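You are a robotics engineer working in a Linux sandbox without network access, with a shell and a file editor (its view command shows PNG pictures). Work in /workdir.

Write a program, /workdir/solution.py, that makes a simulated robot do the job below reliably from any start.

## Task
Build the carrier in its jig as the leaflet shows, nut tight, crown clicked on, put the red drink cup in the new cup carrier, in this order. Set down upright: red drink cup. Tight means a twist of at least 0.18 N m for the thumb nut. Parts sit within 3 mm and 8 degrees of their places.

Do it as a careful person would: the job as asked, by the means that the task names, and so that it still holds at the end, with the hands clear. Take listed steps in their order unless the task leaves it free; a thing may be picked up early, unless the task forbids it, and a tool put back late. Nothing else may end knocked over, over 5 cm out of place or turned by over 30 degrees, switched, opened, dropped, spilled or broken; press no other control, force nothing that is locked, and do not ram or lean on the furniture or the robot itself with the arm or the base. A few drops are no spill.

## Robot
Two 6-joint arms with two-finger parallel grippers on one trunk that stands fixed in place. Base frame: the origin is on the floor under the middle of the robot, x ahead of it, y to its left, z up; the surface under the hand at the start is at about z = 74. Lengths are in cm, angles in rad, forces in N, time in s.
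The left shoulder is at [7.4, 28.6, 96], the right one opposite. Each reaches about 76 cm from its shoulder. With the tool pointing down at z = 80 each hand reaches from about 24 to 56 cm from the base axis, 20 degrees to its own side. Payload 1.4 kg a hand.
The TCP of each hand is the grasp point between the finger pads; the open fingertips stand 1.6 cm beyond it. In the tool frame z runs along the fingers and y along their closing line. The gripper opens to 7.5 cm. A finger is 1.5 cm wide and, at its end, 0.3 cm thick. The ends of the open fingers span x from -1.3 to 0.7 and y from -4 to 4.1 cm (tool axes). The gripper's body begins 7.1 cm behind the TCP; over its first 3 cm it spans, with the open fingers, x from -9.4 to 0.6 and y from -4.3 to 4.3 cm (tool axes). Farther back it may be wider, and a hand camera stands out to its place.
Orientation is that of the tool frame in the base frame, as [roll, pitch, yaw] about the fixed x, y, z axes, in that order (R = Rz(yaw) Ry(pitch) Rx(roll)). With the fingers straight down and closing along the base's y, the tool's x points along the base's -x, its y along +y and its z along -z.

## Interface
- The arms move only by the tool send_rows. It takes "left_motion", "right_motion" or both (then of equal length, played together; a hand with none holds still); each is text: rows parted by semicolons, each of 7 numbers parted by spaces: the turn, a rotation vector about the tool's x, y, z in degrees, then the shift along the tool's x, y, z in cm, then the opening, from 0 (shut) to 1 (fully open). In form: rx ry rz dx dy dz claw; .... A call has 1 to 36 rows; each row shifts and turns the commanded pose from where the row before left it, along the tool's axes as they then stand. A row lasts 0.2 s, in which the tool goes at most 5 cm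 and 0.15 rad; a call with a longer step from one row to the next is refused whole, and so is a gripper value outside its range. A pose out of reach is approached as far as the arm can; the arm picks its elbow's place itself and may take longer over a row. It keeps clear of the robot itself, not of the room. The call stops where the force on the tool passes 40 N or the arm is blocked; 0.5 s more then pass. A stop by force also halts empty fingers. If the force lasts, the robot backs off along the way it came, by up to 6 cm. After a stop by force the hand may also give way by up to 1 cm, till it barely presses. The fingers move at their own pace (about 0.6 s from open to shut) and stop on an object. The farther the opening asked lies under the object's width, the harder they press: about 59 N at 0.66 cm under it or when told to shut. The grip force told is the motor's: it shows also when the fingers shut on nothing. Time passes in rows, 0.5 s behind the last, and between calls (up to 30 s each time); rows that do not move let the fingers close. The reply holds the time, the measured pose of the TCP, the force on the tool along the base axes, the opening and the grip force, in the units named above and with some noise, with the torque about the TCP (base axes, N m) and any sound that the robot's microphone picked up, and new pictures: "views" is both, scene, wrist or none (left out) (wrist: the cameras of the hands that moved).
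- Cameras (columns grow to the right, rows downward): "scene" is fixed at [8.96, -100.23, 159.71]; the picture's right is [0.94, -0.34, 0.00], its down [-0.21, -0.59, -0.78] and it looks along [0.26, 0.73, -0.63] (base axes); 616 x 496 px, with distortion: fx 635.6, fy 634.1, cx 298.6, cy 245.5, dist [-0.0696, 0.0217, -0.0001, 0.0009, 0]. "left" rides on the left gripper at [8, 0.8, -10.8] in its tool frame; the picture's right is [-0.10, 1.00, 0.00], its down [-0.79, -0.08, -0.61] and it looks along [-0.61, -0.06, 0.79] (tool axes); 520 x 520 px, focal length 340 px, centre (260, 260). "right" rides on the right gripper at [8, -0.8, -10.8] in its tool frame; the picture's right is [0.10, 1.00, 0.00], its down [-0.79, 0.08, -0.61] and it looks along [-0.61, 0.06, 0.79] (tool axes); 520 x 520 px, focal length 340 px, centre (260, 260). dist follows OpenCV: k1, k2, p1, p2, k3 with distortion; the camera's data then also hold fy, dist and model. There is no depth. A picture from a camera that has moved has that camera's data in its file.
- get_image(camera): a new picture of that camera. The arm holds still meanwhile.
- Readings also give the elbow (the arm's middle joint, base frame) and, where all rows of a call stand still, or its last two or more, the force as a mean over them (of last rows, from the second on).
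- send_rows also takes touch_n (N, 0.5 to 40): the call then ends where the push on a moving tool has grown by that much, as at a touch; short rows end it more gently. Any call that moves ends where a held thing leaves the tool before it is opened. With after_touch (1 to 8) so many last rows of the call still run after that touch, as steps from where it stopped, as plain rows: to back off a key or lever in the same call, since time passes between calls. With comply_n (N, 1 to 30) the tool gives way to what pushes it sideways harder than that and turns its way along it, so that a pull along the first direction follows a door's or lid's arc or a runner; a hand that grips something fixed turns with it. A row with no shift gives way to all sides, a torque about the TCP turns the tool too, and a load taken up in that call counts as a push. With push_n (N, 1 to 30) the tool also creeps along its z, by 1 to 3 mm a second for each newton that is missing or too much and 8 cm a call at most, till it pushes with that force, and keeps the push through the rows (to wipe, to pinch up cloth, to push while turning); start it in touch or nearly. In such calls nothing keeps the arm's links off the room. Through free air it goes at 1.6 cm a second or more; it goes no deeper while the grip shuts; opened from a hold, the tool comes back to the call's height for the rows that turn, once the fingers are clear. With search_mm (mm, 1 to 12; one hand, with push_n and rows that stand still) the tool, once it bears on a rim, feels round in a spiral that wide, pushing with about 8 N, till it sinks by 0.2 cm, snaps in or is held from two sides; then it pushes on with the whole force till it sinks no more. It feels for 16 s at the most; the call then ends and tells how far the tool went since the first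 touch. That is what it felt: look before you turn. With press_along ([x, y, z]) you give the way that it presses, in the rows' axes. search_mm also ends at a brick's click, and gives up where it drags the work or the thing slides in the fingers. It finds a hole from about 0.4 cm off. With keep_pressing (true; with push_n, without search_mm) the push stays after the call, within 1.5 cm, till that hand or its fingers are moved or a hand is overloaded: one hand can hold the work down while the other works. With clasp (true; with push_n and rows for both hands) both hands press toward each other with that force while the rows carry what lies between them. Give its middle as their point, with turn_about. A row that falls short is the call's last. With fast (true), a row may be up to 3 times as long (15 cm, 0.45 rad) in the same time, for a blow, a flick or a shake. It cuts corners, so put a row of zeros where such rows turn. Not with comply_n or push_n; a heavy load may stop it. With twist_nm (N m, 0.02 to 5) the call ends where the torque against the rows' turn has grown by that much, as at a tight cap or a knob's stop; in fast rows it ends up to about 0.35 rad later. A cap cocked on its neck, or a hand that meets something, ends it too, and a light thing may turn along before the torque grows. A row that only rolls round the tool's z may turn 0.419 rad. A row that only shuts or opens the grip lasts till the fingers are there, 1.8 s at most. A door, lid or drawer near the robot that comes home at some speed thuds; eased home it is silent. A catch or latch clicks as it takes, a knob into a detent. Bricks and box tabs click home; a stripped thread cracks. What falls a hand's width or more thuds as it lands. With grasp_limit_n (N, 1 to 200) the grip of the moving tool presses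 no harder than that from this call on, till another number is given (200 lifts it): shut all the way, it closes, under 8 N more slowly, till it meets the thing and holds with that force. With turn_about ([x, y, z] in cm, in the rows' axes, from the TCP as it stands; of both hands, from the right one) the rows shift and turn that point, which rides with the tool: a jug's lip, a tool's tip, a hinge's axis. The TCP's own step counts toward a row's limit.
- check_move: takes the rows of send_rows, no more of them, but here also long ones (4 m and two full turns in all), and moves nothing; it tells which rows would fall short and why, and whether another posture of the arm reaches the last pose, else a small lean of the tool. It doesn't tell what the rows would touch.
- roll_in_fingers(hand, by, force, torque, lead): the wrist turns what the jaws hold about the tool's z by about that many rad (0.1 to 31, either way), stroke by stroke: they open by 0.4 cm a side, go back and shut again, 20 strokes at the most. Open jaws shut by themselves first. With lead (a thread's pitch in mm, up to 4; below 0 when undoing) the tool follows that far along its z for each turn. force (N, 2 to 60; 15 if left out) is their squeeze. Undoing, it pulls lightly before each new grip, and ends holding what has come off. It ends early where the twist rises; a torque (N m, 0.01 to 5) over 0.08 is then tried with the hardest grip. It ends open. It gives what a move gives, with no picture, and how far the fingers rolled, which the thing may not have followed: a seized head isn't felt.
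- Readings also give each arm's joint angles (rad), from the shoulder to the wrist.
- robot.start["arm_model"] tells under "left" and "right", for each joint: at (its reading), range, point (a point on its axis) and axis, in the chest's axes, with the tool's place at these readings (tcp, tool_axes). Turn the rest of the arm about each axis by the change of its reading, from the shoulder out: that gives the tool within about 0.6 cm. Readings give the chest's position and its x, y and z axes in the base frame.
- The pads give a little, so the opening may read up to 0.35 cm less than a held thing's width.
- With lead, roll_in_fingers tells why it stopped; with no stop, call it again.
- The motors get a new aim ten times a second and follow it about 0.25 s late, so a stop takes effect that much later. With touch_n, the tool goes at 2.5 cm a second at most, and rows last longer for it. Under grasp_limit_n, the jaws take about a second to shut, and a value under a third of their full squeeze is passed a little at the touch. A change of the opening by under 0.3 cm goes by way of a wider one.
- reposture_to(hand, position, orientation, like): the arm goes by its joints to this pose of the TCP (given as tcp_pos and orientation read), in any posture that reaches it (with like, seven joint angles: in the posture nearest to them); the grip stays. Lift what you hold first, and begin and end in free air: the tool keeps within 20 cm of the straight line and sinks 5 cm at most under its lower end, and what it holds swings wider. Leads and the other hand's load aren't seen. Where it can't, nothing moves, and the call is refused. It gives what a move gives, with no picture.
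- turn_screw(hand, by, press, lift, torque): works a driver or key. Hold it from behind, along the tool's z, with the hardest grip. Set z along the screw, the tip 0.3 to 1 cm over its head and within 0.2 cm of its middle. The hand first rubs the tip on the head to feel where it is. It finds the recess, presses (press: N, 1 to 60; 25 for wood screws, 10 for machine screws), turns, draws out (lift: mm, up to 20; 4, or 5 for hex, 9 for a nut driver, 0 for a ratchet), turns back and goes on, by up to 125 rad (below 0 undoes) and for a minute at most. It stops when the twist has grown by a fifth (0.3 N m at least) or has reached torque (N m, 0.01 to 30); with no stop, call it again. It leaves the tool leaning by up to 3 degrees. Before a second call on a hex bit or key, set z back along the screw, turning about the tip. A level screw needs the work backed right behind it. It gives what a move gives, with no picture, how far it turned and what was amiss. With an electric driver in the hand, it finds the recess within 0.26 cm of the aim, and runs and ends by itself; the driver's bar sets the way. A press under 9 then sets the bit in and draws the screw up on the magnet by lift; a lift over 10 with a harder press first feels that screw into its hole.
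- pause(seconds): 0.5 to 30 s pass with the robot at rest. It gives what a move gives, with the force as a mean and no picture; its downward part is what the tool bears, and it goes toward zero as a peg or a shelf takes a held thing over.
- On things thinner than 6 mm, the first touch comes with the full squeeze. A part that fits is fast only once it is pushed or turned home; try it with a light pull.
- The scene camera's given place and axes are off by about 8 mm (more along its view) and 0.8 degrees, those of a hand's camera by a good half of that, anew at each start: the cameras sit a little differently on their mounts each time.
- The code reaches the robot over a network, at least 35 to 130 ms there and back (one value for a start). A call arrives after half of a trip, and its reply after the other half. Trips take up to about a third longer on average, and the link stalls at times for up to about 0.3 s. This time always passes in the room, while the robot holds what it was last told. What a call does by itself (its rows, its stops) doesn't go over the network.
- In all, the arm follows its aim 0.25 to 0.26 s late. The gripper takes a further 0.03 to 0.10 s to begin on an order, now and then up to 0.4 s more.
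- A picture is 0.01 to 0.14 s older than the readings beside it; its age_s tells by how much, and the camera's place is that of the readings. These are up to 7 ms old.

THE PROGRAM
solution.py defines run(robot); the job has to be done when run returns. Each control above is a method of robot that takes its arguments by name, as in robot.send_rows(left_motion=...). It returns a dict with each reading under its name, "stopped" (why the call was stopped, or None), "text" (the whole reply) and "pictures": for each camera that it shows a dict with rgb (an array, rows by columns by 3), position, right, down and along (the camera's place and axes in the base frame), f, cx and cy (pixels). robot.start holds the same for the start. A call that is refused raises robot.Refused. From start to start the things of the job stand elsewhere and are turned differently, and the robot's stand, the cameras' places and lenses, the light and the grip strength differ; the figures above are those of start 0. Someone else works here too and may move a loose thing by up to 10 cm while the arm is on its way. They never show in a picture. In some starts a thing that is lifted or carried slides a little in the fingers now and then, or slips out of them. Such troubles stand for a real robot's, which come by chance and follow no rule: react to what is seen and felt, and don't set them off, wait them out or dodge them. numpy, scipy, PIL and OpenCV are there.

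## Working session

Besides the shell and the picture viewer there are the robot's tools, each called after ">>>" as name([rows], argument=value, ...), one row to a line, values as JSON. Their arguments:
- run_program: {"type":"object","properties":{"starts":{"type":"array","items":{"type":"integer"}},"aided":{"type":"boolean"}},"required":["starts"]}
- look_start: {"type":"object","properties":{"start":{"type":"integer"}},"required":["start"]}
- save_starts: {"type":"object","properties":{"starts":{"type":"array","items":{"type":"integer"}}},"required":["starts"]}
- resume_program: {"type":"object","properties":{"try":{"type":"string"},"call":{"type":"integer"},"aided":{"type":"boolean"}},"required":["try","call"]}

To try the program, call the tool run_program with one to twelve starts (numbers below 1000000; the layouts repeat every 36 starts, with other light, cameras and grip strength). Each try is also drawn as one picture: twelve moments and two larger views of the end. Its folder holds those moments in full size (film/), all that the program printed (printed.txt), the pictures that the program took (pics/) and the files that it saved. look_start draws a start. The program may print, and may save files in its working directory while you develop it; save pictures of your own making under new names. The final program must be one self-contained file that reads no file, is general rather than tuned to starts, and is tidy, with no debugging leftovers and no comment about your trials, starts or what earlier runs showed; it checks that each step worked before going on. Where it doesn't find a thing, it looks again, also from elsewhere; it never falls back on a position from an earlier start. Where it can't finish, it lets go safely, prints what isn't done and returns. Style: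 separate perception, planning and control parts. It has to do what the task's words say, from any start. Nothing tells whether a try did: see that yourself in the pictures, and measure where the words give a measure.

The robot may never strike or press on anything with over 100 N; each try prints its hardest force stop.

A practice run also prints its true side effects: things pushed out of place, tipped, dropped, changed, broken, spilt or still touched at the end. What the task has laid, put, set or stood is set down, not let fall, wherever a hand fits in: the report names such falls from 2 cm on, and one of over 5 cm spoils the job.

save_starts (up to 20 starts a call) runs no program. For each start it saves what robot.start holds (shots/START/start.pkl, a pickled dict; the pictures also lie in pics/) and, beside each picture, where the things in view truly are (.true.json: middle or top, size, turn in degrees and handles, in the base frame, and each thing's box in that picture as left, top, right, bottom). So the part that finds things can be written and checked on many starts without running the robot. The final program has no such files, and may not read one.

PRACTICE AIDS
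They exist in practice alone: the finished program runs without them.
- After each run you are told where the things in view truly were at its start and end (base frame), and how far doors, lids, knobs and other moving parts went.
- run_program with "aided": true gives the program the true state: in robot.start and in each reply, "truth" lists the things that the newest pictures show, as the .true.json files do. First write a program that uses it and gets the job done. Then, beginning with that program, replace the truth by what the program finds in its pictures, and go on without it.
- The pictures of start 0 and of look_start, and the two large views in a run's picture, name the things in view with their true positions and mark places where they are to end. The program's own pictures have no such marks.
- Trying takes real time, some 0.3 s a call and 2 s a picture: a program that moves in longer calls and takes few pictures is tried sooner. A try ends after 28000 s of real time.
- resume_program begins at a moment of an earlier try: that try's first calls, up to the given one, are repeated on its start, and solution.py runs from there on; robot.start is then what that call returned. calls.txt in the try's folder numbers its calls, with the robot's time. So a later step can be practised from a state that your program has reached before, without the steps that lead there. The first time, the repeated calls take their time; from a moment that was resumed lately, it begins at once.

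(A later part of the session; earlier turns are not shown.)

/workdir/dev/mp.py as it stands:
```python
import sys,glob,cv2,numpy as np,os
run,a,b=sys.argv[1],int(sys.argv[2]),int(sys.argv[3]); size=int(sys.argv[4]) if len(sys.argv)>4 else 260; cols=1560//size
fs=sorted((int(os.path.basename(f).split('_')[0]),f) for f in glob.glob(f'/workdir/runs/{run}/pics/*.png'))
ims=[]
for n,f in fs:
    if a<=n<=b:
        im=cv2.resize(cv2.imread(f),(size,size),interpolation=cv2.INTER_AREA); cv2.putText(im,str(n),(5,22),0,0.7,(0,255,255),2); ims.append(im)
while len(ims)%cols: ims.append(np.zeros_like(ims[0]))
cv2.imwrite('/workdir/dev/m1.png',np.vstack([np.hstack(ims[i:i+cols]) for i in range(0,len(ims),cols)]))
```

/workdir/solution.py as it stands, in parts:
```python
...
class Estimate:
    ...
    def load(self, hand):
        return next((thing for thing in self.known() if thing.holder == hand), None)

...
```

View /workdir/dev/c1.png

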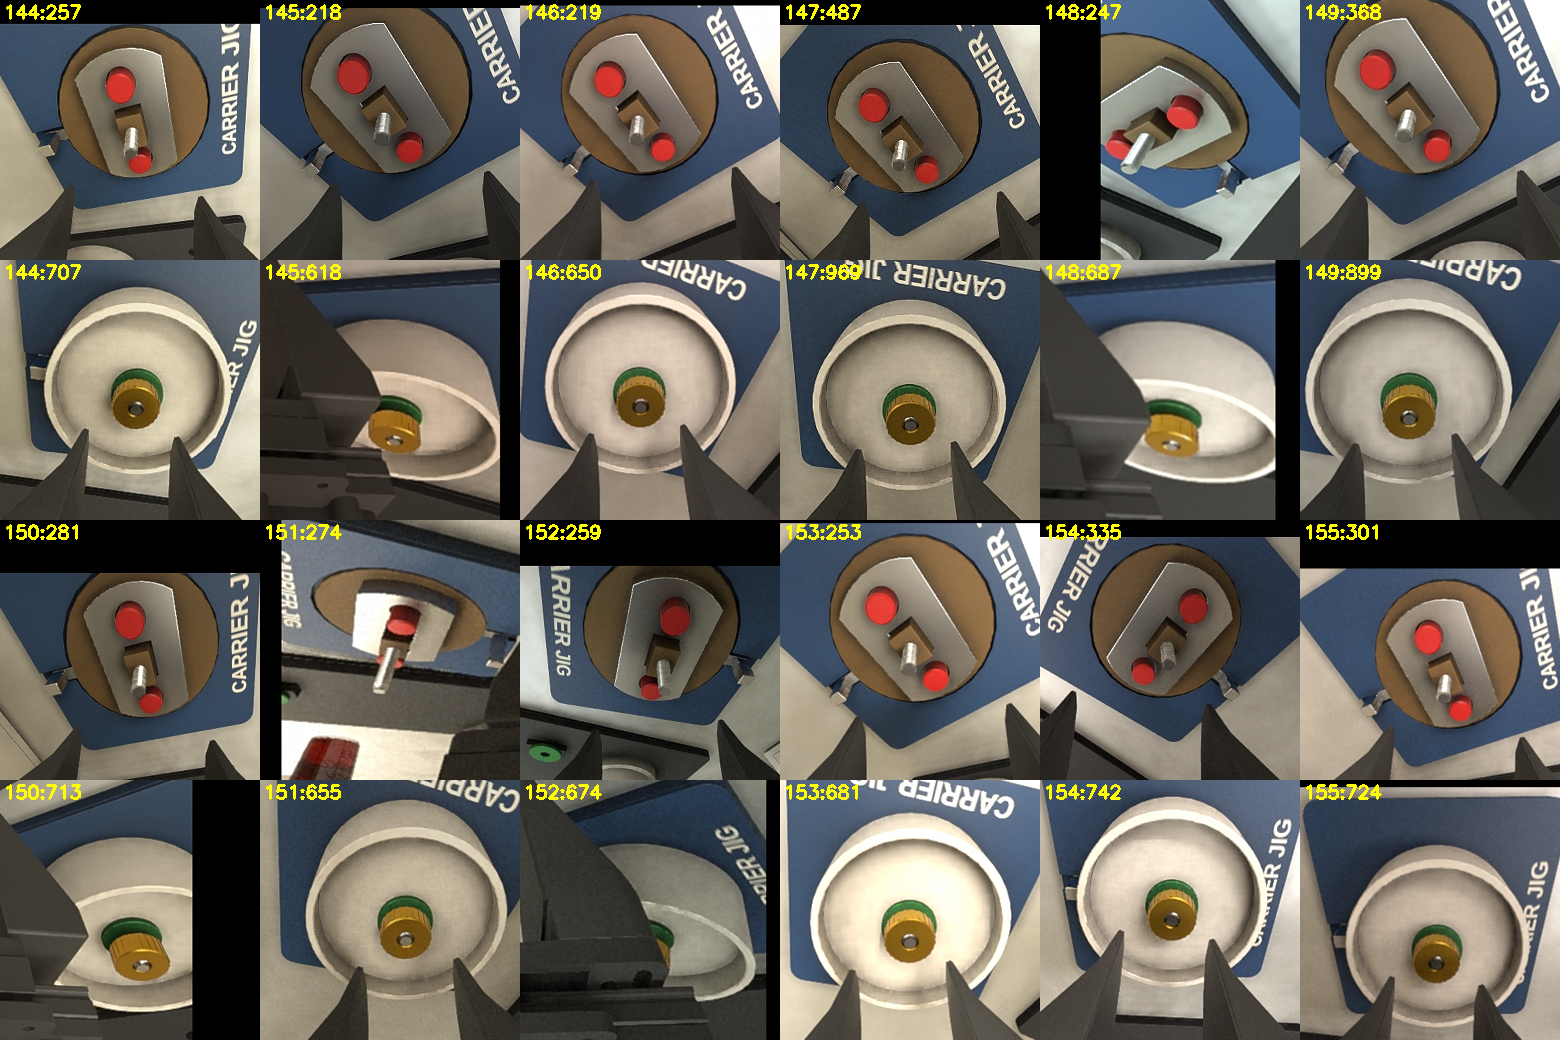

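View /workdir/dev/c2.png

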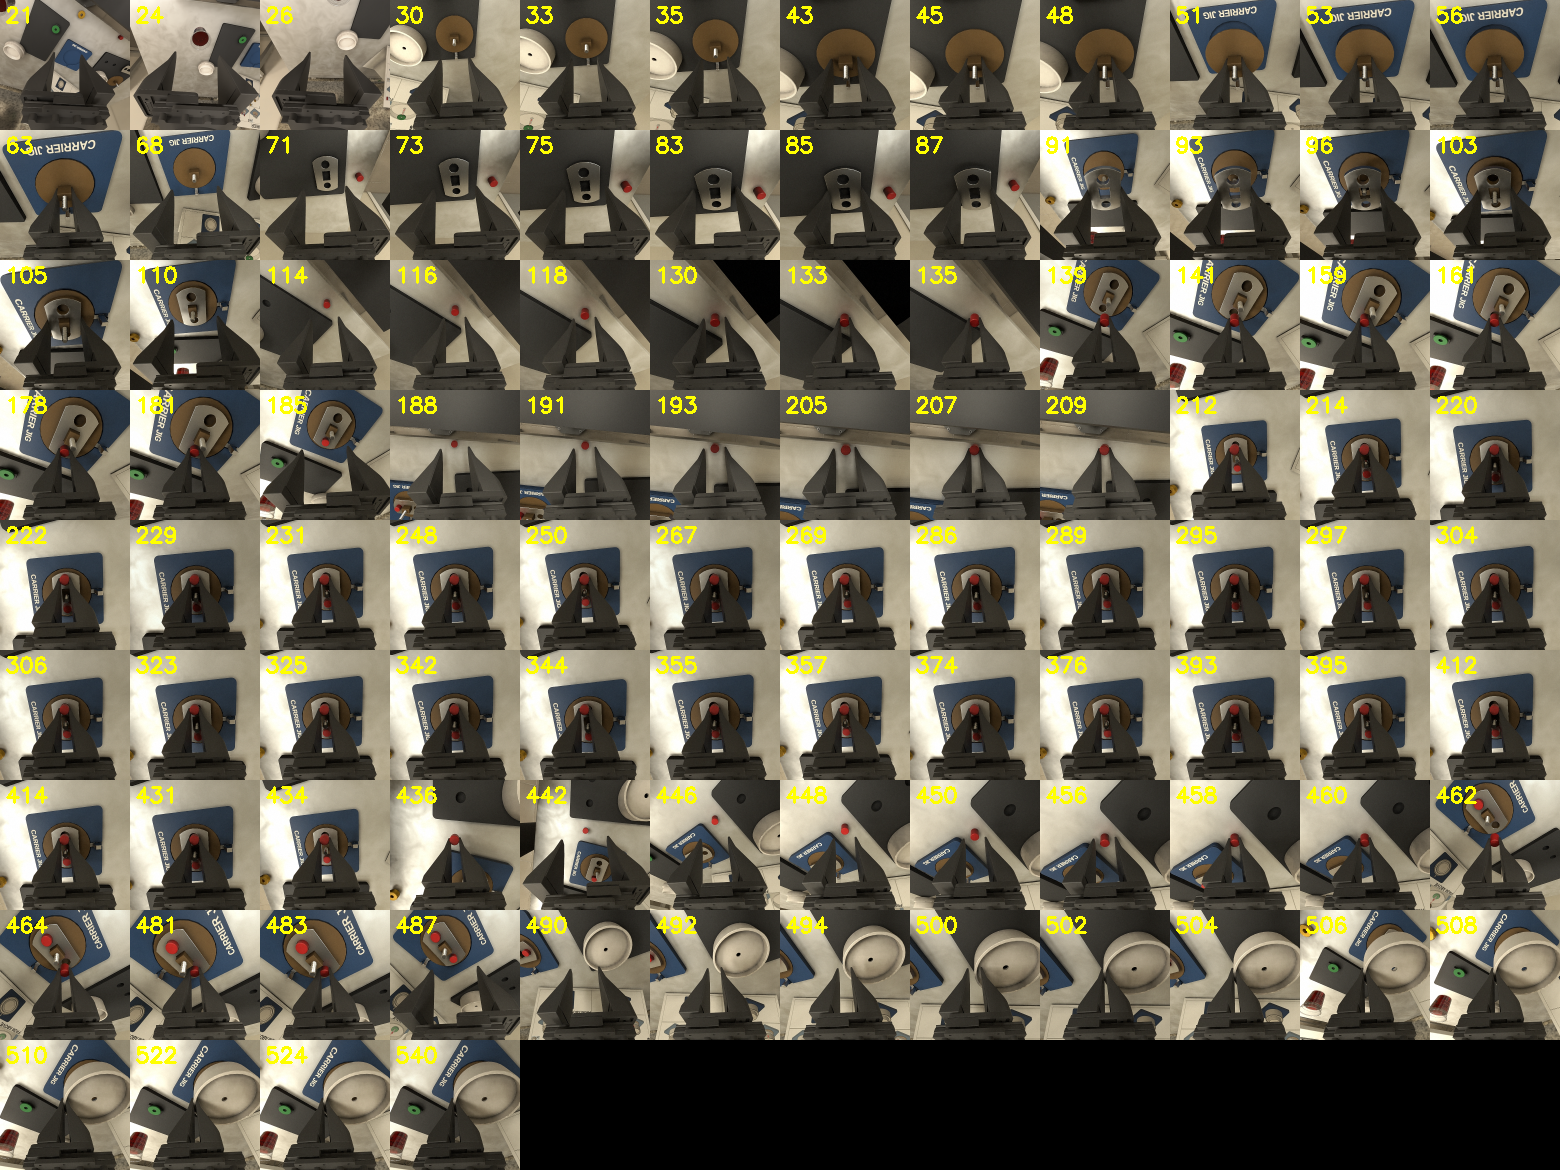

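View /workdir/dev/m1.png

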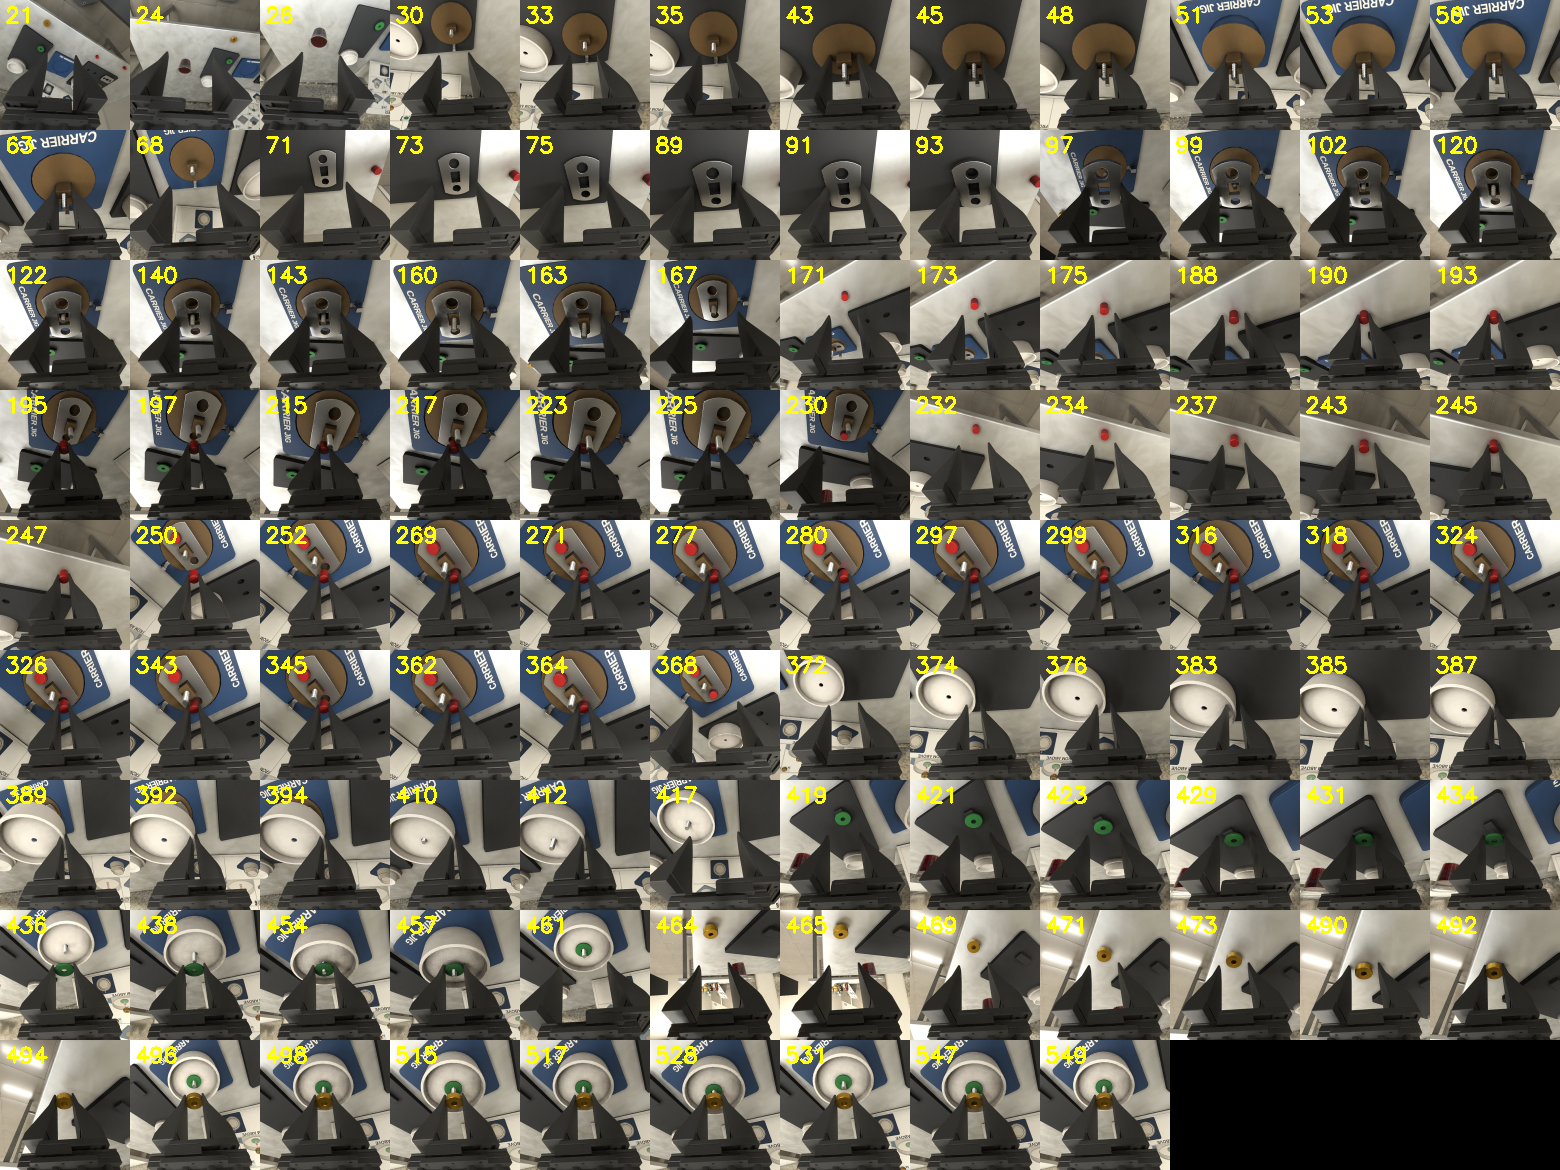

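```bash
cd /workdir; cat > dev/rep044.py <<'EOF'
import glob,json,os,cv2,numpy as np
ims=[]
for s in range(144,156):
    fs=sorted((int(os.path.basename(f).split('_')[0]),f) for f in glob.glob(f'/workdir/runs/044_start{s}/pics/*.png'))
    P=[np.array(json.load(open(f[:-3]+'json'))['position']) for n,f in fs]
    same=[i for i in range(1,len(fs)) if fs[i][0]-fs[i-1][0]<=2 and np.linalg.norm(P[i]-P[i-1])<0.15]
    print(s,[fs[i][0] for i in same])
    for i in [i for i in same if i-1 not in same]:
        for k in (i-2,i-1,min(i+3,len(fs)-1)):
            im=cv2.resize(cv2.imread(fs[k][1]),(170,170),interpolation=cv2.INTER_AREA); cv2.putText(im,f'{s}:{fs[k][0]}',(3,16),0,0.55,(0,255,255),2); ims.append(im)
while len(ims)%9: ims.append(np.zeros_like(ims[0]))
cv2.imwrite('/workdir/dev/m1.png',np.vstack([np.hstack(ims[i:i+9]) for i in range(0,len(ims),9)]))
EOF
python3 dev/rep044.py; cmp solution.py runs/044_start155/solution.py && cmp solution.py dev/final_044.py && echo "solution.py is the tested file"
```

```text
144 [45, 226, 252, 273, 312, 351, 395, 723, 766, 775]
145 [58, 105, 157, 173, 193, 234, 283, 319, 628, 680, 689]
146 [59, 141, 162, 188, 214, 236, 329, 349, 666, 710]
147 [45, 85, 207, 458, 483, 502, 624, 985, 1031, 1040]
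148 [34, 56, 118, 170, 191, 217, 258, 307, 342, 697, 755]
149 [45, 91, 190, 245, 385, 431, 465, 492, 915, 985]
150 [54, 141, 178, 289, 306, 344, 388, 408, 721, 764]
151 [52, 163, 211, 252, 309, 343, 385, 672, 723]
152 [47, 87, 139, 228, 254, 322, 366, 684, 741, 774]
153 [46, 120, 166, 213, 249, 268, 317, 368, 393, 700, 750]
154 [45, 163, 231, 276, 296, 396, 431, 757, 806]
155 [223, 271, 296, 327, 375, 410, 739]
solution.py is the tested file
```

View /workdir/dev/m1.png

```text
read_image /workdir/dev/m1.png failed: ret.returncode=1, ret.stderr=b'convert: the picture is 1530x6800 pixels; each side may be at most 4096\n'
```

```bash
cd /workdir; sed -i 's/fs\[i\]\[0\]-fs\[i-1\]\[0\]<=2 and np.linalg.norm(P\[i\]-P\[i-1\])<0.15/fs[i][0]-fs[i-1][0]==1 and np.linalg.norm(P[i]-P[i-1])<0.15/' dev/rep044.py; python3 dev/rep044.py
```

```text
144 []
145 []
146 []
147 []
148 [34]
149 [465]
150 [289]
151 []
152 []
153 []
154 [163]
155 []
```

View /workdir/dev/m1.png

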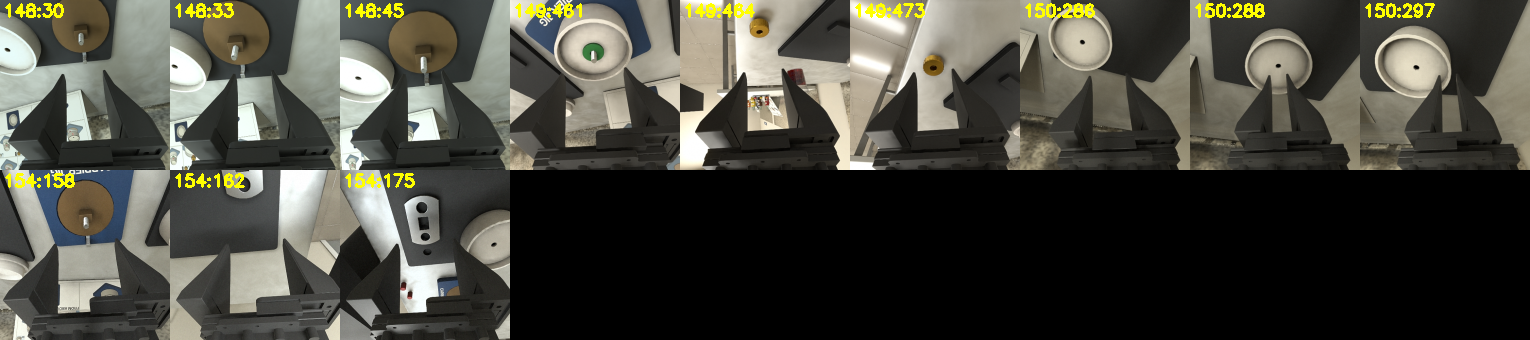

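```bash
cd /workdir; python3 dev/mp.py 044_start154 25 180 156
```

```text
(no output)
```

View /workdir/dev/m1.png

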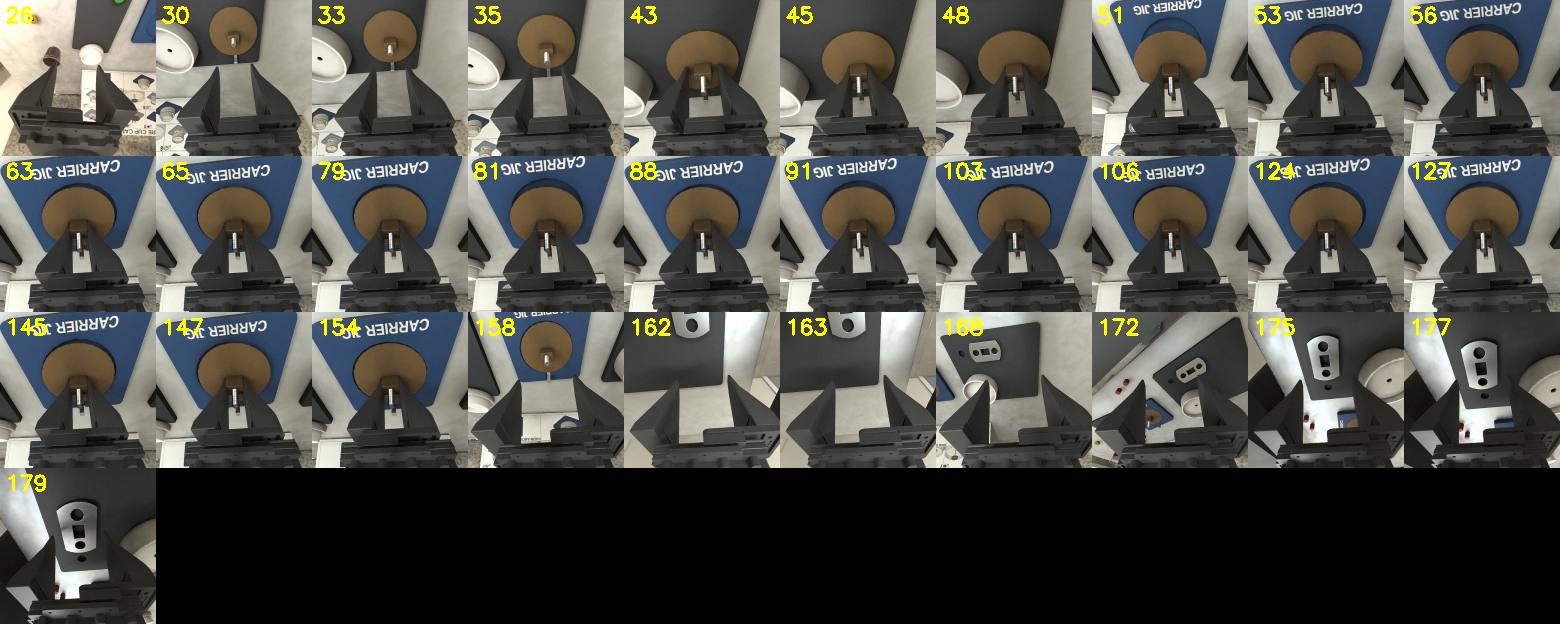

